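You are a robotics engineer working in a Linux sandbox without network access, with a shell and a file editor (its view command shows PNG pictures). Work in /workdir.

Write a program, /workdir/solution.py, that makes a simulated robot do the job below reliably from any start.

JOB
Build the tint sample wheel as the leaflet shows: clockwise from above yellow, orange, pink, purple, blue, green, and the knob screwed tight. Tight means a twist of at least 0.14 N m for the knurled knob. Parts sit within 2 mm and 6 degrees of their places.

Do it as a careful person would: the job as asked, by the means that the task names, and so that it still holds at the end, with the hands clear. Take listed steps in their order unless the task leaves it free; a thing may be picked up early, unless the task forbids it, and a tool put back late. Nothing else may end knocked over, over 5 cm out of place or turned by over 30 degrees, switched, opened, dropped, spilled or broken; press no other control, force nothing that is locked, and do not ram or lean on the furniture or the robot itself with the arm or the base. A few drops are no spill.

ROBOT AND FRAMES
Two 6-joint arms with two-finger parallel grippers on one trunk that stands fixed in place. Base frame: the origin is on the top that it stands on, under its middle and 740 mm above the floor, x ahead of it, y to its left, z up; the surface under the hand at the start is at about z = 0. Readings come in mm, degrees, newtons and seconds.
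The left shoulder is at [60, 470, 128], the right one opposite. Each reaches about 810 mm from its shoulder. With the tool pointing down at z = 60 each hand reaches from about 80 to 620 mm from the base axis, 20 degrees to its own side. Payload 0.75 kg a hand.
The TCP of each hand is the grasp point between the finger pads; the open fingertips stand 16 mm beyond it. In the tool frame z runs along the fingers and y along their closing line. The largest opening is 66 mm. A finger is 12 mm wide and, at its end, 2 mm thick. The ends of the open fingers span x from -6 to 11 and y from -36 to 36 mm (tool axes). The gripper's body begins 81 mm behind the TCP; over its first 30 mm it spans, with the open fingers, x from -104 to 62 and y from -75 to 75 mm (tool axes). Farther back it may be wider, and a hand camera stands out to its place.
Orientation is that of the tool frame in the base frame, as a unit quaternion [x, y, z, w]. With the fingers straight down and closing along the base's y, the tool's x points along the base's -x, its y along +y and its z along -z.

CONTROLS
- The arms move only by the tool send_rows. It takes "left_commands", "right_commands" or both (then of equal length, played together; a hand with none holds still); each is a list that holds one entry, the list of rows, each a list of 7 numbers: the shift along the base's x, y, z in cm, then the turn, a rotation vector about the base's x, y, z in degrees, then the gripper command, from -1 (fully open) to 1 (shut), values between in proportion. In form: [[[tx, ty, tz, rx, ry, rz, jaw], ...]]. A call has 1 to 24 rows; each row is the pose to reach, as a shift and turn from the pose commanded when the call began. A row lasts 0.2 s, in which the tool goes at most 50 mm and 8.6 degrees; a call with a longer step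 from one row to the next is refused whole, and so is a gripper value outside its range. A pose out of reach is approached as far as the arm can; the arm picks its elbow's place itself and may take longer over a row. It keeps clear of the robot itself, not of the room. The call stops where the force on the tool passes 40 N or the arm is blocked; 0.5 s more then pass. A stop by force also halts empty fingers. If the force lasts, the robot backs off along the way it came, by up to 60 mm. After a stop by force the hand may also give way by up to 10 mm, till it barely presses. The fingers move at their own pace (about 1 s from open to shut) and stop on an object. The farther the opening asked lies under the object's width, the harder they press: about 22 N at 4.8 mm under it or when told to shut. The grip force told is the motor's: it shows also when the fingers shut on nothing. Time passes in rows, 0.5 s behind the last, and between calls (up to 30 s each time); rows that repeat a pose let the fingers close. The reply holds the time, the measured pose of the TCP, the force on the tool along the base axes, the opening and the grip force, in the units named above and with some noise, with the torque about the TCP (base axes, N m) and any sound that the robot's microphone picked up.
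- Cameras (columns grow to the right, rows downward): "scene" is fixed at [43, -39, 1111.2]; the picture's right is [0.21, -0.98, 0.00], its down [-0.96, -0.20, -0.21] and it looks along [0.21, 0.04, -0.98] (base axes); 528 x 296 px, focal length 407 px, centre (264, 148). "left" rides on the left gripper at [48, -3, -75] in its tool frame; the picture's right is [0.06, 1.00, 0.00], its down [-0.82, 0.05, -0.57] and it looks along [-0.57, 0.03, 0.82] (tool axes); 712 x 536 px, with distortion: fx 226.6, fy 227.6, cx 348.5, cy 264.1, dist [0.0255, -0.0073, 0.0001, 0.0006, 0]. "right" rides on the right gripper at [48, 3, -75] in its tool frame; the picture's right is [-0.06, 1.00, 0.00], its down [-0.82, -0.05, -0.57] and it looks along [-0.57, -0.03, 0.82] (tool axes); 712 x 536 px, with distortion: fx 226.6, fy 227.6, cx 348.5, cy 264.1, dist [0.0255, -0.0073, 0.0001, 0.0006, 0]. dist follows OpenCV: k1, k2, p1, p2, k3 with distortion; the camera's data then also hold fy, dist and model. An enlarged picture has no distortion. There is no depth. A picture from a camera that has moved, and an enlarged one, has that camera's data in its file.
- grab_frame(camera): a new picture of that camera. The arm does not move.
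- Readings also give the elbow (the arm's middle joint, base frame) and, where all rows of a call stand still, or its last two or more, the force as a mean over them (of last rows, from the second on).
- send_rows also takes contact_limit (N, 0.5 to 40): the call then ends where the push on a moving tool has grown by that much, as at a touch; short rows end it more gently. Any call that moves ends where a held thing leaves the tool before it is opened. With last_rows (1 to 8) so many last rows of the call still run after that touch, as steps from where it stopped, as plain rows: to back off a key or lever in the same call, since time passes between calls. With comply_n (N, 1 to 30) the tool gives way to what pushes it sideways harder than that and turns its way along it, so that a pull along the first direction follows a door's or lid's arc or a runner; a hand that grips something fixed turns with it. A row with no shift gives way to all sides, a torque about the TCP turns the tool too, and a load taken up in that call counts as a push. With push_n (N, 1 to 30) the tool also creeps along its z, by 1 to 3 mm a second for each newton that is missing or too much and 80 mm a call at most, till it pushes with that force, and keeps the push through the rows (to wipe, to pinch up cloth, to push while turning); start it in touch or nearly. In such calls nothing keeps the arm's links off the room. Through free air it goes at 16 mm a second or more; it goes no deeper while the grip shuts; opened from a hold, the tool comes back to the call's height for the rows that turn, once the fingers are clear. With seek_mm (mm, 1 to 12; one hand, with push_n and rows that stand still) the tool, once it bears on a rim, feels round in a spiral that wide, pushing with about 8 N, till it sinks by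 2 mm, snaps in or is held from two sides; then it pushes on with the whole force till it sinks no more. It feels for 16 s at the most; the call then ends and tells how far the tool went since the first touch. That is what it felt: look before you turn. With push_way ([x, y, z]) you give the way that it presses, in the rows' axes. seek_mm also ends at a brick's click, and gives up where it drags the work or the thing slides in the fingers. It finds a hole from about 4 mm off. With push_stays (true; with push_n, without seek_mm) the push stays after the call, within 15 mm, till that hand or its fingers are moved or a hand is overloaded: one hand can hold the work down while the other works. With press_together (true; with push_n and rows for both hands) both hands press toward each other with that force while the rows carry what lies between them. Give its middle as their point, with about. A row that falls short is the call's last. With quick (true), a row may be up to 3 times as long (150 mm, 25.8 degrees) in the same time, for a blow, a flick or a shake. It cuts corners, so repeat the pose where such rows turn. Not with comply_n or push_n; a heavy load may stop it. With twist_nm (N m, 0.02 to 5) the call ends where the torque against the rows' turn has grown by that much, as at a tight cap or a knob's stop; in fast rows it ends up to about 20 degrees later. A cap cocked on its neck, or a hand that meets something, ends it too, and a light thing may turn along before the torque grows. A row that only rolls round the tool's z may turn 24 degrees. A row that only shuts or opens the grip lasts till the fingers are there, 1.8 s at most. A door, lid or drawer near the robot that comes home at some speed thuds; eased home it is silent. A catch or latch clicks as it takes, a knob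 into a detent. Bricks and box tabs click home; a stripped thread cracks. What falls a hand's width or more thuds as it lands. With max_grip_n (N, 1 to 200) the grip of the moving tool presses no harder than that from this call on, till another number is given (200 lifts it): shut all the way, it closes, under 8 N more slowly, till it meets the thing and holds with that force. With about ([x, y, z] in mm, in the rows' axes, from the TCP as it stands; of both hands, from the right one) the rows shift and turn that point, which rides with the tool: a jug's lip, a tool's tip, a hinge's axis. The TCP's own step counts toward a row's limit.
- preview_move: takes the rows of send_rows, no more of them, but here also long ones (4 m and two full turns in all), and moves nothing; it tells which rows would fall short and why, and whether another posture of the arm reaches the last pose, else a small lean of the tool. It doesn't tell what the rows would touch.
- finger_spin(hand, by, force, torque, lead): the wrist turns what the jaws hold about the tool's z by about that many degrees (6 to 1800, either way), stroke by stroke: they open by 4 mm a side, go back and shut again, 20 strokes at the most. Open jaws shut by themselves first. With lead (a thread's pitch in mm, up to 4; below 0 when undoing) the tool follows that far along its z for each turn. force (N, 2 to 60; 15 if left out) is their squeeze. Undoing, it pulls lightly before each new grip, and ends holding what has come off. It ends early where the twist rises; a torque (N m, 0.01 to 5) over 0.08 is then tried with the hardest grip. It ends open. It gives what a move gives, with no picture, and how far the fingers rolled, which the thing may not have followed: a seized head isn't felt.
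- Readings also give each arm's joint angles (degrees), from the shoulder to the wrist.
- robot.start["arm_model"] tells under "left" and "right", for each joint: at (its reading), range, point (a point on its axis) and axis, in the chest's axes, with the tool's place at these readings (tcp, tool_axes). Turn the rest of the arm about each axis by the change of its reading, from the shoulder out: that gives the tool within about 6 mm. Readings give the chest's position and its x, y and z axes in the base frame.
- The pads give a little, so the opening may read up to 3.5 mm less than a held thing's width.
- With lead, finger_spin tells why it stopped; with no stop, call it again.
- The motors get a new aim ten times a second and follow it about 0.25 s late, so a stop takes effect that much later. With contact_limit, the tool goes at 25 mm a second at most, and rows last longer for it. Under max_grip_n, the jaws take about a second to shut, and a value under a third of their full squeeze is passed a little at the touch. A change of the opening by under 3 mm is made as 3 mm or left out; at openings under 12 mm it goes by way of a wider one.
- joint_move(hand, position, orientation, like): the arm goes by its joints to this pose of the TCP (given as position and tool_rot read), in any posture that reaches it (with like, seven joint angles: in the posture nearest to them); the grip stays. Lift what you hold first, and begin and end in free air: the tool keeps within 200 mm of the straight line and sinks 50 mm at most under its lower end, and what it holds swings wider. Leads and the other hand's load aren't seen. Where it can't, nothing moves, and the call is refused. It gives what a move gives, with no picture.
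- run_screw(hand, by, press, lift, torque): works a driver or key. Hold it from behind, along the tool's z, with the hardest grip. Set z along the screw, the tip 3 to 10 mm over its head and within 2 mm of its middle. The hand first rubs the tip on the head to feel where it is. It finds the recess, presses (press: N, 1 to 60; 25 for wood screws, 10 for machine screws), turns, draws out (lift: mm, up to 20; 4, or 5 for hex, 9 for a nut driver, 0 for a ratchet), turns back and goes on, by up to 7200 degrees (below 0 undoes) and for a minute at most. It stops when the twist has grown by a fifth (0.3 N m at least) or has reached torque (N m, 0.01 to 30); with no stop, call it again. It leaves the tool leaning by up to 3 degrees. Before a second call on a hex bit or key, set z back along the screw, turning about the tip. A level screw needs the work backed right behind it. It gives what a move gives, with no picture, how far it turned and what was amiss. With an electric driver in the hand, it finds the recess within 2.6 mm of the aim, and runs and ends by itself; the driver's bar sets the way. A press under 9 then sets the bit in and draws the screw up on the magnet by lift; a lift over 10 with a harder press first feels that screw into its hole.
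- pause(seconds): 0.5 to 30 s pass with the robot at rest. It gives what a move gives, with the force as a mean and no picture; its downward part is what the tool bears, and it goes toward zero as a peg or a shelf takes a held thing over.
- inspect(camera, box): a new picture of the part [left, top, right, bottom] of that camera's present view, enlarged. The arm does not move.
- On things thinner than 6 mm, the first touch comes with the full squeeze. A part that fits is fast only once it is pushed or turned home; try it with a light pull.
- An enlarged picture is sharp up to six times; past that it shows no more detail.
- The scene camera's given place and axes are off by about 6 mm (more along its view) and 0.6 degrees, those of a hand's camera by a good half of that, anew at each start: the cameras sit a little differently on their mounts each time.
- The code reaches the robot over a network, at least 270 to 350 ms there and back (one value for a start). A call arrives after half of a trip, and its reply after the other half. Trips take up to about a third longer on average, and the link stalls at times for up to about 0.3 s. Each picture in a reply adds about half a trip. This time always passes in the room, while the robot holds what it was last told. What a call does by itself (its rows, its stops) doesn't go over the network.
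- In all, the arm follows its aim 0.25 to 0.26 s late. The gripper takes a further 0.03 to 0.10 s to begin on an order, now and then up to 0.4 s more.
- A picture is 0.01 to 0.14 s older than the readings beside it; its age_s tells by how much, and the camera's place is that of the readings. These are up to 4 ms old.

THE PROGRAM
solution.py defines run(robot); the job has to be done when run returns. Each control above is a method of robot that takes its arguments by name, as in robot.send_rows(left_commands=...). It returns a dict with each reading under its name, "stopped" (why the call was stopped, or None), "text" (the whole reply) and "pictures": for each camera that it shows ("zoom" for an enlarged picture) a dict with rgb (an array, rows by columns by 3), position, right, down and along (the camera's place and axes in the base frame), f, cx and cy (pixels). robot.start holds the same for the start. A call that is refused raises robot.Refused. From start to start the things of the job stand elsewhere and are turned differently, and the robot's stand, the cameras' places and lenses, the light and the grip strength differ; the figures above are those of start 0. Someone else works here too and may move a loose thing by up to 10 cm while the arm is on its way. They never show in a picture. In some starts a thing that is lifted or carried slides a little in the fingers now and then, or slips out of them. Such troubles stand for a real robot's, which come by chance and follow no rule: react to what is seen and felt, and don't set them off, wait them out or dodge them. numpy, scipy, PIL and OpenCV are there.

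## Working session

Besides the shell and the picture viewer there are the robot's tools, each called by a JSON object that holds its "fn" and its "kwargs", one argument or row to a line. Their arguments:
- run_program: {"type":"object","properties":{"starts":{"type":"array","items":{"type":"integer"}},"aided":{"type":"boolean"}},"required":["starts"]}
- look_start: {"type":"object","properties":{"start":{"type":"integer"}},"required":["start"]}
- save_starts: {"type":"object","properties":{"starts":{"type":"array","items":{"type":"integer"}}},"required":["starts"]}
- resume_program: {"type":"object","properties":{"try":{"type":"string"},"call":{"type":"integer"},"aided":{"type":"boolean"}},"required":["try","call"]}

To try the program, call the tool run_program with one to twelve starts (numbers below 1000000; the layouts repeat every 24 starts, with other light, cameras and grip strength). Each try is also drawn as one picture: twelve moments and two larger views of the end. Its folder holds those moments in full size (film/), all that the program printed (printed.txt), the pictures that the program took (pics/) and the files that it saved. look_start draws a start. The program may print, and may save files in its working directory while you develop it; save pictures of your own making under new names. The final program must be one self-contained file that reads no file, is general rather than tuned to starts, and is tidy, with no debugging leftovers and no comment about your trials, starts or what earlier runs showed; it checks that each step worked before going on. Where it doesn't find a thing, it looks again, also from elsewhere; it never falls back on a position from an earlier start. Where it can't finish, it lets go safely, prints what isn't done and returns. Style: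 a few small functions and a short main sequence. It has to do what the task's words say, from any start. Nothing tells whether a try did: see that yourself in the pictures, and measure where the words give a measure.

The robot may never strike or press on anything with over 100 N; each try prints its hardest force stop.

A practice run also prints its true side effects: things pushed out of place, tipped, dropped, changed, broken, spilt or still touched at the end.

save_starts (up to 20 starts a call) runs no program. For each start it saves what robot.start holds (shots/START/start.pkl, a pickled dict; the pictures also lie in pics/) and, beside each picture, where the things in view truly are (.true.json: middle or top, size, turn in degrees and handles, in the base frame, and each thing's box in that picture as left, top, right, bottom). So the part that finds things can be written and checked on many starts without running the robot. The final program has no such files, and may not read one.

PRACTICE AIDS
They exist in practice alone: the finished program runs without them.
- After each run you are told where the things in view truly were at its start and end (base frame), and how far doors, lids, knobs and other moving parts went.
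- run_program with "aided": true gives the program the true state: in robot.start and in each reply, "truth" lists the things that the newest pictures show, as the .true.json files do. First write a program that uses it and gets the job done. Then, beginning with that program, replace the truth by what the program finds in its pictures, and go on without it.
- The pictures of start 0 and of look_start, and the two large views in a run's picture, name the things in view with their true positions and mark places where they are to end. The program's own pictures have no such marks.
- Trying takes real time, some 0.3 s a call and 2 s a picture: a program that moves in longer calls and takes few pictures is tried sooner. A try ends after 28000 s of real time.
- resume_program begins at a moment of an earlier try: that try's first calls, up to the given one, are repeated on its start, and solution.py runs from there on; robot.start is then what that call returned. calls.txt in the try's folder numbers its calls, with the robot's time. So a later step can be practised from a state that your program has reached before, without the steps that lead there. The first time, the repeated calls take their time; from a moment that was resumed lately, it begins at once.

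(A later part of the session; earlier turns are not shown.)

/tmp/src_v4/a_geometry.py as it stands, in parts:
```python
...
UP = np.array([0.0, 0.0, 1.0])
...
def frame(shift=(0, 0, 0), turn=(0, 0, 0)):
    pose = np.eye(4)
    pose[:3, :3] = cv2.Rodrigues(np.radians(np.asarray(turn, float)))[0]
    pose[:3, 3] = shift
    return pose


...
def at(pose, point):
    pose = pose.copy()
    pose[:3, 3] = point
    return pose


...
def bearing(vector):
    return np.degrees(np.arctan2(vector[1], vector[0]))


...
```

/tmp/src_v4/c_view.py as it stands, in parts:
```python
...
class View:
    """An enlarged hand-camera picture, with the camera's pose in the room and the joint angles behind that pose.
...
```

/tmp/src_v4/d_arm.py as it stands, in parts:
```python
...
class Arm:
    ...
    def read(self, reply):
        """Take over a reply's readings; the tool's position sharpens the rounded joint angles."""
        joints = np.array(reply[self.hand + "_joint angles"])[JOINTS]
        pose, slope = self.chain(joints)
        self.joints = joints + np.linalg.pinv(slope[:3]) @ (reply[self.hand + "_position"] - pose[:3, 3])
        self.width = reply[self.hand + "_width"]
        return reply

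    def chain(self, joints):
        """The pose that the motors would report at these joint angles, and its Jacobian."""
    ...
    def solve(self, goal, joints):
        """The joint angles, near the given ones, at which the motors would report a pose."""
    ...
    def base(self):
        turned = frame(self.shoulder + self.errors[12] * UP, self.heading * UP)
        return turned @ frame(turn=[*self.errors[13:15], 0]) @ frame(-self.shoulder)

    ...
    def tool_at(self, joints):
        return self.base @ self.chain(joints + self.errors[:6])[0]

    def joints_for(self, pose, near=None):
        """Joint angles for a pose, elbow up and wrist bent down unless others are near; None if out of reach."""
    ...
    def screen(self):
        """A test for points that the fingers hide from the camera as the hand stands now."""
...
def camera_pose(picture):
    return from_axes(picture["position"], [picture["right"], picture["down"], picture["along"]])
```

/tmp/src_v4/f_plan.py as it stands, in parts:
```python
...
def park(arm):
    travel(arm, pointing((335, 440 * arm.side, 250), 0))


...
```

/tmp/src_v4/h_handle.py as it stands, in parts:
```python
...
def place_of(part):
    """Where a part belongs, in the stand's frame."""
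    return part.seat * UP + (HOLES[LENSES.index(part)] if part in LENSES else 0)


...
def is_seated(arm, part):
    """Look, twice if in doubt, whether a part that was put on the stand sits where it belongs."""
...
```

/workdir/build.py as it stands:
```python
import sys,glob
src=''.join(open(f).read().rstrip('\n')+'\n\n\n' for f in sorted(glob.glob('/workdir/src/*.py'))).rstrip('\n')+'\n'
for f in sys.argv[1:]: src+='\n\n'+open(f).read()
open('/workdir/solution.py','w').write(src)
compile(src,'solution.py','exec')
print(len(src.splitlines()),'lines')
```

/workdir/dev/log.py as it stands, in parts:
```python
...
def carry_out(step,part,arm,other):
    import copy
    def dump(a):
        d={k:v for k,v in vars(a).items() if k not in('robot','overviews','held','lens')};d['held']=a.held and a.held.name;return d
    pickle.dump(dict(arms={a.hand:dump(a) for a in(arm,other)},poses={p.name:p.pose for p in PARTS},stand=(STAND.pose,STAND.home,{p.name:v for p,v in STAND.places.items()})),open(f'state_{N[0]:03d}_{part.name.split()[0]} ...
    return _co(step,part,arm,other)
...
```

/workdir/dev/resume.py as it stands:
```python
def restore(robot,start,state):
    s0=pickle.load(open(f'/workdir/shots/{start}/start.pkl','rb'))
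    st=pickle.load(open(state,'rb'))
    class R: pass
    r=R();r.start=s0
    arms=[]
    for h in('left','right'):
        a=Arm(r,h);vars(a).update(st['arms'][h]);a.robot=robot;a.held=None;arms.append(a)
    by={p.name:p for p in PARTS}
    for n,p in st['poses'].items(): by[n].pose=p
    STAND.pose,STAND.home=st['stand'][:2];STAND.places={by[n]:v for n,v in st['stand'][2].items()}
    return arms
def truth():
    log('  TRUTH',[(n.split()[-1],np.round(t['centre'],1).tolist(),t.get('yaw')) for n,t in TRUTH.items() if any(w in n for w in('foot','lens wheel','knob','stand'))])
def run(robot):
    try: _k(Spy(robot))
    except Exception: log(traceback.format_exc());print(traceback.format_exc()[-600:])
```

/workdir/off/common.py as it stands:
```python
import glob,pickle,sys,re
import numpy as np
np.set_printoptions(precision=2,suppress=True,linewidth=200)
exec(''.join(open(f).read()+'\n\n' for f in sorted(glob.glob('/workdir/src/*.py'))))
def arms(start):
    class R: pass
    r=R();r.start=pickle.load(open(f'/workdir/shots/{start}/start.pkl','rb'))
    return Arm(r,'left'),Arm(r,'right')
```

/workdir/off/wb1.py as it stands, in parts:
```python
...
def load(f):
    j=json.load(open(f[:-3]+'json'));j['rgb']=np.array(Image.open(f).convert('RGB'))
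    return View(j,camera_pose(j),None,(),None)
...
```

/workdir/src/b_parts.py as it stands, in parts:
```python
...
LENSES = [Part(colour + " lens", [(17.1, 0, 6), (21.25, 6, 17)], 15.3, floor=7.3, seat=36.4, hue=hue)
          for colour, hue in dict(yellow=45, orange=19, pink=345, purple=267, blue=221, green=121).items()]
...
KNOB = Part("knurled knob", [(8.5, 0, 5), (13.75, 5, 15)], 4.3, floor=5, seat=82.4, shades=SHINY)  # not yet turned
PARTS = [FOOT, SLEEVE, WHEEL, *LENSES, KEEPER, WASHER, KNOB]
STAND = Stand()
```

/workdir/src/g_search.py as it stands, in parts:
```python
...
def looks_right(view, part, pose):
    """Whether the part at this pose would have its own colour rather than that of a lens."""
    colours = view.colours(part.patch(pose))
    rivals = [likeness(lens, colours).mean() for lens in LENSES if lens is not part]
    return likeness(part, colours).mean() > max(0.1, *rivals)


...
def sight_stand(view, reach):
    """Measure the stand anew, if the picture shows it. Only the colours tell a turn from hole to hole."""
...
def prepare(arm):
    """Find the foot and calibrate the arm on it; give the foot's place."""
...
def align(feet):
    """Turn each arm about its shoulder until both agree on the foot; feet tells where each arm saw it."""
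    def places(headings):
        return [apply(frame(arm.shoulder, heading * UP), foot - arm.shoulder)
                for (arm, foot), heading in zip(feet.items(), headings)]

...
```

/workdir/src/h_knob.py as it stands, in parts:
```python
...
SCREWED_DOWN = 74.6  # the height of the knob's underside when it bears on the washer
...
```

```bash
cd /workdir && cat > off/st83.py <<'E'
exec(open('/workdir/off/common.py').read())
import json
from PIL import Image
d='runs/053_start83';L,R=arms(83)
fs=sorted(glob.glob(d+'/pics/*_zoom.png'),key=lambda f:int(re.findall(r'(\d+)_zoom',f)[0]))
def pic(f):
    j=json.load(open(f[:-3]+'json'));j['rgb']=np.array(Image.open(f).convert('RGB'));return j
P=map(pic,fs)
def mk(A,p,*hiding):
    g=camera_pose(p)@inv(A.mount);near=A.joints_for(A.base@g)
    A.joints=A.solve(g,near if near is not None else A.joints)
    return View(p,A.tool_at(A.joints)@A.eye,A.screen(),hiding,A.joints,A.cast)
R.look=lambda point,radius,*h:mk(R,next(P),*h);L.look=lambda point,radius,*h:mk(L,next(P),*h)
survey=lambda *a:None;travel=lambda *a:None
feet={A:prepare(A) for A in(R,L)};align(feet);print(feet.values(),R.heading,L.heading,R.errors)
STAND.places={p:place_of(p) for p in PARTS};R.width=38
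print(sight_stand(mk(R,pic(d+'/pics/584_zoom.png')),12),STAND.pose[:3,3],bearing(STAND.pose[:3,0]))
dump=lambda a:dict(errors=a.errors,heading=a.heading,cast=a.cast,jaw=-0.15 if a is R else -1.0)
pickle.dump(dict(arms={a.hand:dump(a) for a in(L,R)},poses={},stand=(STAND.pose,STAND.home,{p.name:v for p,v in STAND.places.items()})),open('/tmp/st83.pkl','wb'))
STAND.pose=at(STAND.pose,[312,-69,0]);STAND.places[KNOB]=SCREWED_DOWN*UP;R.width=52
v=mk(R,pic(d+'/pics/836_zoom.png'))
print(sight_stand(v,10),STAND.pose[:3,3],bearing(STAND.pose[:3,0]),[looks_right(v,l,STAND.pose@frame(place_of(l))) for l in LENSES])
E
python3 off/st83.py; cat dev/k7.py; cat > dev/k8.py <<'E'
def _k(robot):
    left,right=restore(robot,83,'/tmp/st83.pkl')
    for a in(left,right): a.read(robot.start)
    right.aim=right.chain(right.joints)[0]
    carry_out(screw_down,KNOB,right,left);truth()
    print([is_seated(right,l) for l in LENSES],STAND.pose[:3,3],bearing(STAND.pose[:3,0]));truth()
    park(right)
E
python3 build.py dev/log.py dev/resume.py dev/k8.py
```

```text
dict_values([array([294.84, -34.7 ,   0.  ]), array([298.17, -49.41,   0.  ])]) -2.0893916831508426 1.3736670330627712 [ 0.   -0.26 -0.25  4.52  1.5   2.68 -0.45  2.08  2.49 -0.45  0.2  -0.06 -2.42  0.28  0.3 ]
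True [309.91 -44.39  -0.69] -2.1308216944583984
True [315.77 -70.86  -0.98] -33.03164046020818 [np.True_, np.True_, np.True_, np.True_, np.True_, np.True_]
def _k(robot):
    import glob
    left,right=restore(robot,15,sorted(glob.glob('/workdir/runs/044_start15/state_*_yellow.pkl'))[0])
    for a in (left,right):
        a.read(robot.start);a.lag=np.zeros(6);a.jaw=float(np.clip(1-a.width/33,-1,1))
    right.take_aim()
    LENSES[0].pose=frame((500,-90,0))
    try:
        find_stand(right)
        carry_out(fit,LENSES[0],right,left)
    finally:
        pickle.dump(D,open('d.pkl','wb'))
1426 lines
```

{"fn": "resume_program", "kwargs": {
  "try": "053_start83",
  "call": 530
}}

```text
start 83: the program ran to its end; ended at 1230 s after 175 calls; force stops 0; side effects: none; picture: runs/055_start83/film.png
truly, at the start (base frame, mm): spacer sleeve middle [185.0, 193.0, 16.0], turned -80.0 degrees; lens wheel middle [339.0, 251.0, 27.0], turned -85.0 degrees; yellow sample lens middle [443.0, -353.0, 17.0], turned 175.0 degrees; orange sample lens middle [151.0, -332.0, 9.0], turned 29.0 degrees; pink sample lens middle [326.0, -437.0, 21.0], turned 176.0 degrees; purple sample lens middle [231.0, -459.0, 16.0], turned -132.0 degrees; blue sample lens middle [276.0, -360.0, 21.0], turned -57.0 degrees; green sample lens middle [196.0, -215.0, 21.0], turned 77.0 degrees; keeper disc middle [379.0, -257.0, 20.0], turned -90.0 degrees; nylon washer middle [379.0, -350.0, 22.0], turned -90.0 degrees; knurled knob middle [428.0, -443.0, 20.0], turned 176.0 degrees; wheel foot middle [309.0, -45.0, 45.0], turned -90.0 degrees; left tint wheel parts board middle [322.0, 232.0, 12.0], turned -85.0 degrees; tint wheel leaflet middle [576.0, -51.0, 133.0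], turned -90.0 degrees; right tint wheel parts board middle [309.0, -325.0, 12.0], turned -90.0 degrees
truly, at the end (base frame, mm): spacer sleeve middle [312.0, -53.0, 25.0], turned 32.0 degrees; lens wheel middle [311.0, -53.0, 45.0], turned -101.0 degrees; yellow sample lens middle [375.0, -65.0, 45.0], turned -179.0 degrees; orange sample lens middle [332.0, -113.0, 45.0], turned 20.0 degrees; pink sample lens middle [270.0, -102.0, 45.0], turned 136.0 degrees; purple sample lens middle [248.0, -42.0, 45.0], turned 13.0 degrees; blue sample lens middle [290.0, 7.0, 45.0], turned -92.0 degrees; green sample lens middle [353.0, -5.0, 45.0], turned 1.0 degrees; keeper disc middle [312.0, -53.0, 62.0], turned -82.0 degrees; nylon washer middle [311.0, -53.0, 72.0], turned -117.0 degrees; knurled knob middle [312.0, -53.0, 83.0], turned -104.0 degrees; right tint wheel parts board middle [309.0, -325.0, 12.0], turned -90.0 degrees; left tint wheel parts board middle [321.0, 234.0, 12.0], turned -85.0 degrees
[True, True, True, True, True, True] [312.87 -52.4   -0.99] -11.404256661018167
```

```bash
cd /workdir && python3 build.py && wc -l solution.py && awk 'length>120' solution.py | head && grep -n "print\|open(\|truth\|imwrite\|save" solution.py; tail -30 runs/055_start83/log.txt
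```

```text
1295 lines
1295 solution.py
971:    prints = np.mgrid[-6:12, part.width / 2 + 2:opening / 2 + 6, 16:17].reshape(3, -1).T
972:    prints = np.array([prints, prints * [1, -1, 1]])
979:                crowded = sample(clutter, view.pixels(apply(pose, prints))).mean()
1239:            print(f"{part.name}: {trouble}")
1280:        print("A part has left its place under the knob.")
1290:        print(f"Stopped: {trouble}. Not fitted: {', '.join(missing)}.")
[145]    roll -160 tcp [312.52 -50.23  92.74] tilt [-0.   -0.03] [0.15, 0.08, 0.1, 0.1, 0.09, 0.01, 0.08, 0.08, 0.12, 0.11, 0.1, 0.09, 0.12, 0.15, 0.08, 0.14, 0.12, 0.09, 0.09, 0.11, 0.09, 0.07, 0.16, 0.14, 0.1, 0.14, 0.12, 0.12, 0.14, 0.12, 0.15, 0.12, 0.1, 0.12, 0.11, 0.13, 0.11, 0.12, 0.11, 0.07, 0.09, 0.1, 0.1, 0.11, 0.1, 0.1, 0.06, 0.09, 0.12, 0.12, 0.13, 0.15, 0.11, 0.13, 0.2, 0.25, 0.27, 0.33, 0.36, 0.26, 0.32, 0.37, -0.08]
[145] > sight_knob right 7
[146]    locate knurled knob sup 0.98 n 85 <[312.67 -51.35  74.55] z[-0.   -0.01  1.  ]> d [-0.41 -0.87 -3.95  0.3  -0.19 -0.  ]
[146] < sight_knob -0.05
[147]   TRUTH []
[147] > is_seated right yellow lens
[151]    locate STAND sup 0.76 n 885 <[312.89 -52.25  -1.25] z[ 0. -0.  1.]> d [ 0.22 -0.91 -0.56  0.08 -0.28 -9.31]
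[152]    locate yellow lens sup 0.95 n 118 <[375.52 -65.45  35.75] z[0.   0.01 1.  ]> d [-0.11 -0.48  0.62 -0.45  0.19  0.  ]
[152] < is_seated True
[152] > is_seated right orange lens
[155]    locate STAND sup 0.66 n 756 <[312.8  -52.02  -0.79] z[ 0. -0.  1.]> d [-0.09  0.23  0.46  0.13  0.03  0.05]
[156]    locate orange lens sup 0.87 n 110 <[ 332.59 -112.37   35.71] z[ 0.   -0.01  1.  ]> d [-0.65  0.4   0.29  0.63  0.14 -0.  ]
[156] < is_seated True
[156] > is_seated right pink lens
[158]    locate STAND sup 0.65 n 752 <[312.8  -51.94  -0.83] z[ 0. -0.  1.]> d [-0.    0.08 -0.04  0.02 -0.03 -0.01]
[159]    locate pink lens sup 0.90 n 82 <[ 270.64 -100.48   37.04] z[0. 0. 1.]> d [ 0.16 -0.42  1.61 -0.39  0.05  0.  ]
[159] < is_seated True
[159] > is_seated right purple lens
[162]    locate STAND sup 0.76 n 871 <[312.88 -52.37  -1.14] z[ 0. -0.  1.]> d [ 0.08 -0.43 -0.31 -0.18  0.05  0.  ]
[163]    locate purple lens sup 0.97 n 112 <[250.07 -40.11  35.59] z[-0.    0.01  1.  ]> d [-0.11 -0.39  0.25 -0.36 -0.09  0.  ]
[163] < is_seated True
[163] > is_seated right blue lens
[167]    locate STAND sup 0.73 n 841 <[312.57 -51.82  -0.79] z[ 0. -0.  1.]> d [-0.31  0.55  0.35  0.24  0.05  0.02]
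[168]    locate blue lens sup 0.97 n 114 <[292.41   8.13  35.84] z[0. 0. 1.]> d [ 0.2  -0.55 -0.07 -0.39 -0.06  0.  ]
[168] < is_seated True
[168] > is_seated right green lens
[172]    locate STAND sup 0.78 n 876 <[312.87 -52.4   -0.99] z[0. 0. 1.]> d [ 0.3  -0.58 -0.2  -0.26 -0.03 -0.02]
[173]    locate green lens sup 0.96 n 101 <[354.9   -4.95  35.44] z[-0.    0.01  1.  ]> d [-0.36 -0.57  0.12 -0.29 -0.1   0.  ]
[173] < is_seated True
[173]   TRUTH []
```

```bash
cd /workdir && sed -n 1,480p solution.py
```

```text
"""Builds the tint sample wheel: sleeve, wheel, six lenses, keeper, washer and knob, in the leaflet's order.

Each arm first calibrates itself on the foot. Each part is then found by fitting its outline to hand-camera
pictures, picked up, measured in the fingers, lowered into its place and checked there by another look.
The knob is screwed down until the wrist feels that it is tight. If a last look finds a part out of its
place, the knob, washer and keeper come off again and the part is put back.
"""
import itertools
import re

import cv2
import numpy as np
from numpy.linalg import inv
from scipy.optimize import least_squares
from scipy.spatial.transform import Rotation

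UP = np.array([0.0, 0.0, 1.0])
CHANCE = np.random.default_rng(0)  # varies the choices, so that a second attempt differs from the first


class Trouble(Exception):
    """A step did not work out."""


# ---------------------------------------------------------------- geometry
# A pose is a 4 x 4 matrix; lengths are in mm and angles in degrees.

def frame(shift=(0, 0, 0), turn=(0, 0, 0)):
    pose = np.eye(4)
    pose[:3, :3] = cv2.Rodrigues(np.radians(np.asarray(turn, float)))[0]
    pose[:3, 3] = shift
    return pose


def from_axes(origin, axes):
    return frame(origin, Rotation.from_matrix(np.transpose(axes)).as_rotvec(degrees=True))


def gap(start, end):
    """Shift and turn from one pose to another, along the base axes."""
    turn = cv2.Rodrigues(end[:3, :3] @ start[:3, :3].T)[0].ravel()
    return np.concatenate([end[:3, 3] - start[:3, 3], np.degrees(turn)])


def moved(pose, shift=(0, 0, 0), turn=(0, 0, 0)):
    """The pose shifted along the base axes and turned about its own origin."""
    return at(frame(turn=turn) @ pose, pose[:3, 3] + shift)


def at(pose, point):
    pose = pose.copy()
    pose[:3, 3] = point
    return pose


def apply(pose, points):
    return np.asarray(points, float) @ pose[:3, :3].T + pose[:3, 3]


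def norm(vectors):
    return np.linalg.norm(vectors, axis=-1)


def angle(a, b):
    return np.degrees(np.arctan2(norm(np.cross(a, b)), np.dot(a, b)))


def swing(a, b):
    """The shortest turn that takes direction a to direction b."""
    axis = np.cross(a, b)
    return axis / max(norm(axis), 1e-9) * angle(a, b)


def compass(degrees):
    rad = np.radians(degrees)
    return np.stack([np.cos(rad), np.sin(rad), 0 * rad], -1)


def bearing(vector):
    return np.degrees(np.arctan2(vector[1], vector[0]))


def pointing(point, yaw, lean=0):
    """Fingers down at a point, the camera looking towards yaw, the fingers leaning that way."""
    return frame(point, (0, 0, yaw)) @ frame(turn=(0, 180 - lean, 0))


# ---------------------------------------------------------------- the parts

class Part:
    """A round part: a stack of cylinders (radius, from, to) along z, its underside at z = 0.

    It is gripped by its top cylinder, the fingertips reaching down to z = floor. On the stand its
    underside is at the height seat. It is either grey, within a range of shades, or coloured, of some hue.
    A true fit to a picture finds at least the share sure of its edges.
    pose is where it was last seen, false_leads where it was sought in vain; grasps are those tried on it.
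    """

    def __init__(self, name, tiers, bore, floor=None, seat=None, shades=None, hue=None, holes=(), sure=0.7):
        self.name, self.tiers, self.floor, self.seat = name, tiers, floor, seat
        self.shades, self.hue, self.holes, self.sure = shades, hue, holes, sure
        self.radius = max(tier[0] for tier in tiers)
        self.width, self.height = 2 * tiers[-1][0], tiers[-1][2]
        self.rims = [(0, 0, z, r) for r, *ends in tiers for z in ends] + list(holes)
        self.rims += [(0, 0, z, bore) for z in (tiers[0][1], self.height) if bore]
        self.pose, self.false_leads, self.grasps = None, [], []

    def middle(self, pose=None):
        return apply(self.pose if pose is None else pose, [0, 0, min(self.height / 2, 11)])

    def patch(self, pose):
        """Points at which its colour shows."""
        ring = np.multiply.outer(np.linspace(0.45, 0.9, 6) * self.width / 2, compass(np.arange(0, 360, 15)))
        return apply(pose, ring + np.mean(self.tiers[-1][1:]) * UP)

    def lowest(self, pose):
        """The height of its lowest point."""
        return min(apply(pose, rim[:3])[2] - rim[3] * norm(pose[:2, 2]) for rim in self.rims)

    def covers(self, eye, points):
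        """Which points the part hides from the eye; all in the part's frame."""
        ray = eye - points
        rise = np.where(abs(ray[:, 2]) < 1e-6, 1e-6, ray[:, 2])
        nearest = -(points[:, :2] * ray[:, :2]).sum(1) / ((ray[:, :2] ** 2).sum(1) + 1e-9)
        hidden = np.zeros(len(points), bool)
        for radius, low, high in self.tiers:
            ends = (np.array([[low + 0.03], [high - 0.03]]) - points[:, 2]) / rise
            enter, leave = np.maximum(ends.min(0), 0), np.minimum(ends.max(0), 1)
            closest = points + ray * np.clip(nearest, enter, leave)[:, None]
            hidden |= (enter < leave) & (norm(closest[:, :2]) < radius - 0.03)
        return hidden

    def outline(self, eye):
        """Points on the edges seen from the eye, and the edges' directions there."""
        points, ways = [], []
        for *centre, radius in self.rims:
            around = np.linspace(0, 360, int(12 + 2.5 * radius), endpoint=False)
            points.append(centre + radius * compass(around))
            ways.append(compass(around + 90))
        for radius, low, high in self.tiers:
            if norm(eye[:2]) > 2 * radius:
                spread = np.degrees(np.arccos(radius / norm(eye[:2])))
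                heights = np.arange(low + 2, high - 1, 2.5 * norm(eye) / norm(eye[:2]))
                for side in (-spread, spread):
                    points.append(radius * compass(bearing(eye) + side) + heights[:, None] * UP)
                    ways.append(np.tile(UP, (len(heights), 1)))
        points, ways = np.vstack(points), np.vstack(ways)
        seen = ~self.covers(eye, points)
        return points[seen], ways[seen]


class Stand:
    """The foot together with the parts that sit on it, turned as the wheel is. home is where it was first seen."""

    def __init__(self):
        self.places, self.pose, self.home = {FOOT: np.zeros(3)}, None, None

    @property
    def holes(self):
        return WHEEL in self.places

    def covers(self, eye, points, but=None):
        hidden = np.zeros(len(points), bool)
        for part, place in self.places.items():
            if part is not but:
                hidden |= part.covers(eye - place, points - place)
        return hidden

    def outline(self, eye):
        found = []
        for part, place in self.places.items():
            points, ways = part.outline(eye - place)
            seen = ~self.covers(eye, points + place, but=part)
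            found.append((points[seen] + place, ways[seen]))
        return map(np.vstack, zip(*found))


class Fingertips:
    """The edges at the ends of the open fingers, in the tool's frame."""
    holes = ()
    EDGES = np.array([[(-2, 33.2, 15.5), (8, 33.2, 15.5)], [(-2, 33.2, 15.5), (-4.2, 33.2, 8)],
                      [(7.9, 34.7, 15.8), (11, 38.3, 3)]])

    def outline(self, eye):
        starts, ends = np.vstack([self.EDGES, self.EDGES * [1, -1, 1]]).swapaxes(0, 1)
        return np.linspace(starts, ends, 12)[1:-1].reshape(-1, 3), np.tile(ends - starts, (10, 1))


DARK, WHITE, SHINY = (0.3, 0.35), (0.85, 1.0), (0.55, 1.0)
POST_TOP = 90
HOLES = 64 * compass(np.arange(0, -360, -60))  # clockwise from above
FOOT = Part("foot", [(55, 0, 10), (4, 14, 88)], 0, seat=0, shades=DARK)
SLEEVE = Part("spacer sleeve", [(11.9, 0, 22)], 5.4, floor=7, seat=14, shades=DARK)
WHEEL = Part("lens wheel", [(91.9, 0.9, 5), (14.9, 5, 17.7)], 4.3, floor=7, seat=36, shades=WHITE,
             holes=[(x, y, 5, 18.9) for x, y, _ in HOLES])
LENSES = [Part(colour + " lens", [(17.1, 0, 6), (21.25, 6, 17)], 15.3, floor=7.3, seat=36.4, hue=hue)
          for colour, hue in dict(yellow=45, orange=19, pink=345, purple=267, blue=221, green=121).items()]
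KEEPER = Part("keeper disc", [(47.75, 0.2, 3.1), (13, 3.1, 15.9)], 4.4, floor=5.5, seat=54, shades=DARK, sure=0.55)
WASHER = Part("nylon washer", [(10.95, 0.2, 4.9)], 5.25, floor=0.8, seat=70, shades=WHITE)
KNOB = Part("knurled knob", [(8.5, 0, 5), (13.75, 5, 15)], 4.3, floor=5, seat=82.4, shades=SHINY)  # not yet turned
PARTS = [FOOT, SLEEVE, WHEEL, *LENSES, KEEPER, WASHER, KNOB]
STAND = Stand()




# ---------------------------------------------------------------- pictures

class View:
    """An enlarged hand-camera picture, with the camera's pose in the room and the joint angles behind that pose.

    screen tests which points the fingers hide; hiding lists the things that may hide others; cast is the
    tint that the light and the camera give to everything.
    """

    def __init__(self, picture, pose, screen, hiding, joints, cast=1):
        self.pose, self.screen, self.hiding, self.joints, self.cast = pose, screen, hiding, joints, cast
        self.rgb, self.focal = picture["rgb"], picture["f"]
        self.centre = np.array([picture["cx"], picture["cy"]]) - 0.5
        self.size = np.array(self.rgb.shape[1::-1])
        self.tone = cv2.GaussianBlur(np.sqrt(self.rgb.astype(np.float32) * 255 + 2000), (0, 0), 1.0)

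    def pixels(self, points):
        local = apply(inv(self.pose), points)
        return self.focal * local[..., :2] / np.maximum(local[..., 2:], 1) + self.centre

    def colours(self, points):
        """The colours at some points without the cast; overexposed white stays white."""
        return np.minimum(sample(self.rgb, self.pixels(points)) / self.cast, 255 / np.max(self.cast))

    def scale(self, point):
        """Pixels to the millimetre at a point."""
        return self.focal / norm(point - self.pose[:3, 3])

    def shows(self, points):
        pixels = self.pixels(points)
        seen = ((pixels > 3) & (pixels < self.size - 4)).all(-1)
        for thing in self.hiding:
            eye, local = (apply(inv(thing.pose), each) for each in (self.pose[:3, 3], points.reshape(-1, 3)))
            seen &= ~thing.covers(eye, local).reshape(seen.shape)
        return seen & ~self.screen(points) if self.screen else seen

    def outline(self, part, pose):
        """The part's visible edge points (its own frame) and their normals in the picture."""
        points, ways = part.outline(apply(inv(pose), self.pose[:3, 3]))
        cells = np.rint(self.pixels(apply(pose, points)) / self.scale(pose[:3, 3]) / 1.5) @ [1, 10000]
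        seen = np.unique(cells, return_index=True)[1]  # a rim seen edge-on counts no more than any other line
        seen = np.sort(seen[self.shows(apply(pose, points[seen]))])
        points, ways = points[seen], ways[seen]
        along = self.pixels(apply(pose, points + 0.01 * ways)) - self.pixels(apply(pose, points))
        return points, along[:, ::-1] * [1, -1] / (norm(along)[:, None] + 1e-12)

    def edges(self, pixels, normals, reach):
        """The best edge within reach of each pixel along its normal, and that edge's strength."""
        steps = np.arange(-np.ceil(reach) - 2, np.ceil(reach) + 2.1, 0.5)
        tones = sample(self.tone, pixels[:, None] + normals[:, None] * steps[:, None])
        slope = norm(tones[:, 2:] - tones[:, :-2])
        before, here, after = slope[:, :-2], slope[:, 1:-1], slope[:, 2:]
        merit = here ** 0.7 * ((here >= before) & (here > after)) * np.exp(-(steps[2:-2] / reach) ** 2)
        rows, best = np.arange(len(pixels)), merit.argmax(1)
        a, b, c = before[rows, best], here[rows, best], after[rows, best]
        offset = steps[2:-2][best] + np.clip(0.25 * (a - c) / np.minimum(a - 2 * b + c, -1e-6), -0.5, 0.5)
        return pixels + normals * offset[:, None], b * (merit[rows, best] > 0)


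def sample(image, pixels):
    pixels = pixels.astype(np.float32)
    return cv2.remap(image, pixels[..., 0], pixels[..., 1], cv2.INTER_LINEAR, borderMode=cv2.BORDER_REPLICATE)


def edge_field(view, shrink):
    """How near each pixel of the shrunken picture is to an edge, in one layer for each of eight directions."""
    dx, dy = (cv2.Sobel(view.tone, cv2.CV_32F, *way) / 8 for way in ((1, 0), (0, 1)))
    doubled = np.dstack([(dx * dx - dy * dy).sum(2), (2 * dx * dy).sum(2)])
    doubled /= (dx * dx + dy * dy).sum(2)[..., None] + 16
    layers = [cv2.resize(np.maximum(doubled @ way, 0) ** 2, None, fx=shrink, fy=shrink, interpolation=cv2.INTER_AREA)
              for way in np.float32(compass(np.arange(0, 360, 45))[:, :2])]
    return np.sqrt(cv2.GaussianBlur(np.dstack(layers), (0, 0), 0.8))


def sweep(view, part, guesses, reach):
    """Slide each guessed pose sideways within reach; give the best matches, best first."""
    step = max(1.0, reach / 16)
    shrink = min(1.0, 1.2 / step / view.scale(guesses[0][:3, 3]))
    field = np.pad(edge_field(view, shrink), ((1, 1), (1, 1), (0, 0)))
    grid = np.mgrid[-reach:reach + 0.1:step, -reach:reach + 0.1:step, 0:1].reshape(3, -1).T
    matches = []
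    for guess in guesses:
        points, normals = (each[::2] for each in view.outline(part, guess))
        if len(points) > 10:
            pixels = (view.pixels(apply(guess, points) + grid[:, None]) + 0.5) * shrink + 1
            column, row = np.clip(pixels, 0, np.array(field.shape[1::-1]) - 1).astype(int).T
            layer = np.rint(bearing(normals.T) / 22.5).astype(int) % 8
            score = field[row, column, layer[:, None]].sum(0) / len(points) ** 0.5
            matches.append((score.max(), moved(guess, grid[score.argmax()])))
    return [pose for _, pose in sorted(matches, key=lambda match: -match[0])]


def refine(view, part, pose, firm=0.05):
    """Fit the part's edges to the picture. Gives the pose, its support (the share of edges found) and those edges.

    firm tells how strongly the pose's freedoms (three shifts, three turns) keep to the first guess.
    """
    guess, scale = pose, view.scale(pose[:3, 3])
    firm = np.ones(6) * firm + [0, 0, 0, 0, 0, 0 if part.holes else 1000]
    coarse = [9, 9, 7, 5, 4] if part is WHEEL else []  # a small tilt moves the wheel's rim a long way
    for reach in coarse + [3, 2.5, 1.8, 1.2, 0.8, 0.5, 0.4]:
        reach = max(2.0, reach * scale)
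        points, normals = view.outline(part, pose)
        if len(points) < 20:
            return pose, 0.0, None
        found, strength = view.edges(view.pixels(apply(pose, points)), normals, reach)
        weight = strength ** 2 / (strength ** 2 + 25)
        for _ in range(3):
            nudged = [pose] + [pose @ frame(*step.reshape(2, 3)) for step in 0.01 * np.eye(6)]
            misses = np.array([((view.pixels(apply(p, points)) - found) * normals).sum(1) for p in nudged])
            trust = weight / np.sqrt(1 + (3 * misses[0] / reach) ** 2)
            system = np.vstack([(misses[1:] - misses[0]).T * 100 * trust[:, None], np.diag(firm)])
            strayed = gap(np.eye(4), inv(guess) @ pose)
            change = np.linalg.lstsq(system, -np.r_[misses[0] * trust, firm * strayed], rcond=None)[0]
            pose = pose @ frame(change[:3], change[3:])
    good = (abs(misses[0]) < max(0.9, 0.27 * scale)) & (strength > 2.5)
    return pose, good.mean(), (points[good], normals[good], found[good])


def locate(view, part, guesses, reach, test=lambda pose: True, firm=0.05):
    """The best fit near any of the guessed poses, of those that pass the test; each way up gets its chance."""
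    matches = sweep(view, part, guesses, reach)
    ways_up = [[pose for pose in matches if round(pose[2, 2]) == way] for way in (1, 0, -1)]
    fits = [refine(view, part, pose, firm) for poses in ways_up for pose in poses[:9]]
    fits = [fit for fit in fits if fit[2] and test(fit[0])]
    return max(fits, key=lambda fit: fit[1] * len(fit[2][0]) ** 0.5, default=(None, 0.0, None))


def clutter_map(view, part=None):
    """Marks the pixels near sharp edges or of another tint than the ground, other than those of the part."""
    dx, dy = (cv2.Sobel(view.tone, cv2.CV_32F, *way) / 8 for way in ((1, 0), (0, 1)))
    tint = view.tone / view.tone.sum(2, keepdims=True)
    own, ground = np.zeros(tint.shape[:2], np.uint8), np.ones(tint.shape[:2], np.uint8)
    if part:
        hull = cv2.convexHull(np.int32(view.pixels(apply(part.pose, view.outline(part, part.pose)[0]))))
        margin = np.ones((int(3 * view.scale(part.middle())),) * 2)
        own = cv2.dilate(cv2.fillConvexPoly(own, hull, 1), margin)
        ground = cv2.dilate(own, margin, iterations=3) - own
    strange = norm(cv2.blur(tint, (7, 7)) - np.median(tint[ground > 0], axis=0)) > 0.02
    marks = np.maximum(np.hypot(norm(dx), norm(dy)) > 4, 0.3 * strange) * (1 - own)
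    return cv2.dilate(np.float32(marks), np.ones((9, 9)))


# ---------------------------------------------------------------- the arms

JOINTS = [0, 1, 3, 4, 5, 6]  # of the seven angles read, those that move
SLACK = np.array([0.3, 0.6, 0.3, 0.2, 0.15, 0.3])  # how far friction keeps each joint behind its aim


class Arm:
    """An arm with its hand and camera. Its poses are the readings put right by self.errors."""

    def __init__(self, robot, hand):
        self.robot, self.hand, self.side = robot, hand, 1 if hand == "left" else -1
        model, chest = robot.start["arm_model"][hand], np.array(robot.start["chest position"])
        self.zero, self.limits, self.axes, self.pivots = (
            np.array(model[key], float)[JOINTS] for key in ("at", "range", "axis", "point"))
        self.axes /= norm(self.axes)[:, None]
        self.pivots += chest
        self.shoulder = self.pivots[1]
        self.home = from_axes(model["tcp"] + chest, model["tool_axes"])
        self.errors = np.zeros(15)  # of the six joints, the camera's mount (6) and the base (height, two tilts)
        self.heading = 0.0  # the error of the first joint, which only a comparison of the two arms shows
        self.lag, self.jaw, self.cast, self.overviews = np.zeros(6), -1.0, 1, []
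        self.held, self.load = None, None  # the part in the fingers, and its pose in the tool's frame
        self.lean = 20 if hand == "left" else 0  # of the hand while it calibrates
        self.read(robot.start)
        self.aim = self.chain(self.joints)[0]  # the commanded pose
        self.lens = robot.start["pictures"][hand]
        self.mount = inv(self.chain(self.joints)[0]) @ camera_pose(self.lens)

    def read(self, reply):
        """Take over a reply's readings; the tool's position sharpens the rounded joint angles."""
        joints = np.array(reply[self.hand + "_joint angles"])[JOINTS]
        pose, slope = self.chain(joints)
        self.joints = joints + np.linalg.pinv(slope[:3]) @ (reply[self.hand + "_position"] - pose[:3, 3])
        self.width = reply[self.hand + "_width"]
        return reply

    def chain(self, joints):
        """The pose that the motors would report at these joint angles, and its Jacobian."""
        pose, axes, pivots = np.eye(4), [], []
        for axis, pivot, turn in zip(self.axes, self.pivots, joints - self.zero):
            axes.append(pose[:3, :3] @ axis)
            pivots.append(apply(pose, pivot))
            link = frame(turn=axis * turn)
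            pose = pose @ at(link, pivot - apply(link, pivot))
        pose = pose @ self.home
        return pose, np.hstack([np.radians(np.cross(axes, pose[:3, 3] - pivots)), axes]).T

    def elbow_room(self, joints):
        """How much farther the elbow may swing outwards, where a wall may stand."""
        first, second = (frame(turn=turn) for turn in self.axes[:2] * (joints - self.zero)[:2, None])
        return 75 - self.side * apply(first @ second, self.pivots[2] - self.shoulder)[1]

    def solve(self, goal, joints):
        """The joint angles, near the given ones, at which the motors would report a pose."""
        for _ in range(25):
            pose, slope = self.chain(joints)
            miss = gap(pose, goal)
            if abs(miss).max() < 0.005:
                break
            change = np.linalg.solve(slope.T @ slope + 0.002 * np.eye(6), slope.T @ miss)
            joints = joints + change / max(1, abs(change).max() / 25)
        return joints

    @property
    def base(self):
        turned = frame(self.shoulder + self.errors[12] * UP, self.heading * UP)
        return turned @ frame(turn=[*self.errors[13:15], 0]) @ frame(-self.shoulder)

    @property
    def eye(self):
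        """The camera's pose in the tool's frame."""
        return moved(self.mount, self.errors[6:9], self.errors[9:12])

    @property
    def tool(self):
        return self.tool_at(self.joints)

    def tool_at(self, joints):
        return self.base @ self.chain(joints + self.errors[:6])[0]

    def joints_for(self, pose, near=None):
        """Joint angles for a pose, elbow up and wrist bent down unless others are near; None if out of reach."""
        goal = inv(self.base) @ pose
        if near is None:
            way = bearing(apply(pose, [0, 0, -200]) - self.shoulder)
            roll = (bearing(pose[:3, 1]) - 90 - way + 180) % 360 - 180
            near = np.array([-self.side * way, 0, 95, 0, 80, self.side * roll])
        joints = self.solve(goal, near + self.errors[:6])
        if abs(gap(self.chain(joints)[0], goal)).max() < 0.05:
            return joints - self.errors[:6]

    def joints_needed(self, pose):
        joints = self.joints_for(pose)
        if joints is None:
            raise Trouble("a pose is out of reach")
        return joints

    def reaches(self, pose):
        joints = self.joints_for(pose)
        return joints is not None and joints[2] > 25

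    def commands(self, steps):
        rows = [[*(step[:3] / 10).tolist(), *step[3:].tolist(), self.jaw] for step in steps]
        return {self.hand + "_commands": [rows]}

    def allows(self, first, second):
        """Ask the robot whether the arm can go from one pose to another without meeting its own body."""
        path = [*np.linspace(self.joints, self.joints_for(first), 6)[1:], self.joints_for(second)]
        steps = [gap(self.chain(self.joints)[0], self.chain(joints)[0]) for joints in path]
        verdict = self.robot.preview_move(**self.commands(steps))["text"]
        return not re.search(r"short: row [\d, ]*[56]", verdict)  # rows 5 and 6 are the two poses

    def send(self, steps):
        """Send shifts and turns from the commanded pose, and keep track of that pose."""
        reply = self.read(self.robot.send_rows(**self.commands(steps)))
        if reply["stopped"]:
            self.aim, self.lag = self.chain(self.joints)[0], np.zeros(6)
            raise Trouble(reply["stopped"])
        self.aim = moved(self.aim, steps[-1][:3], steps[-1][3:])
        return reply

    def take_aim(self):
        """Command the present pose outright, so that the commanded pose is known exactly."""
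        self.aim = self.chain(self.joints)[0]
        self.read(self.robot.joint_move(
            hand=self.hand, position=self.aim[:3, 3].tolist(), like=np.insert(self.joints, 2, 0).tolist(),
            orientation=Rotation.from_matrix(self.aim[:3, :3]).as_quat().tolist()))

    def roll(self, to, sink=0):
        """Turn the last joint to a clockwise angle, sinking meanwhile; give the torque with which it ends."""
        turn = to + self.side * self.joints[5]
```

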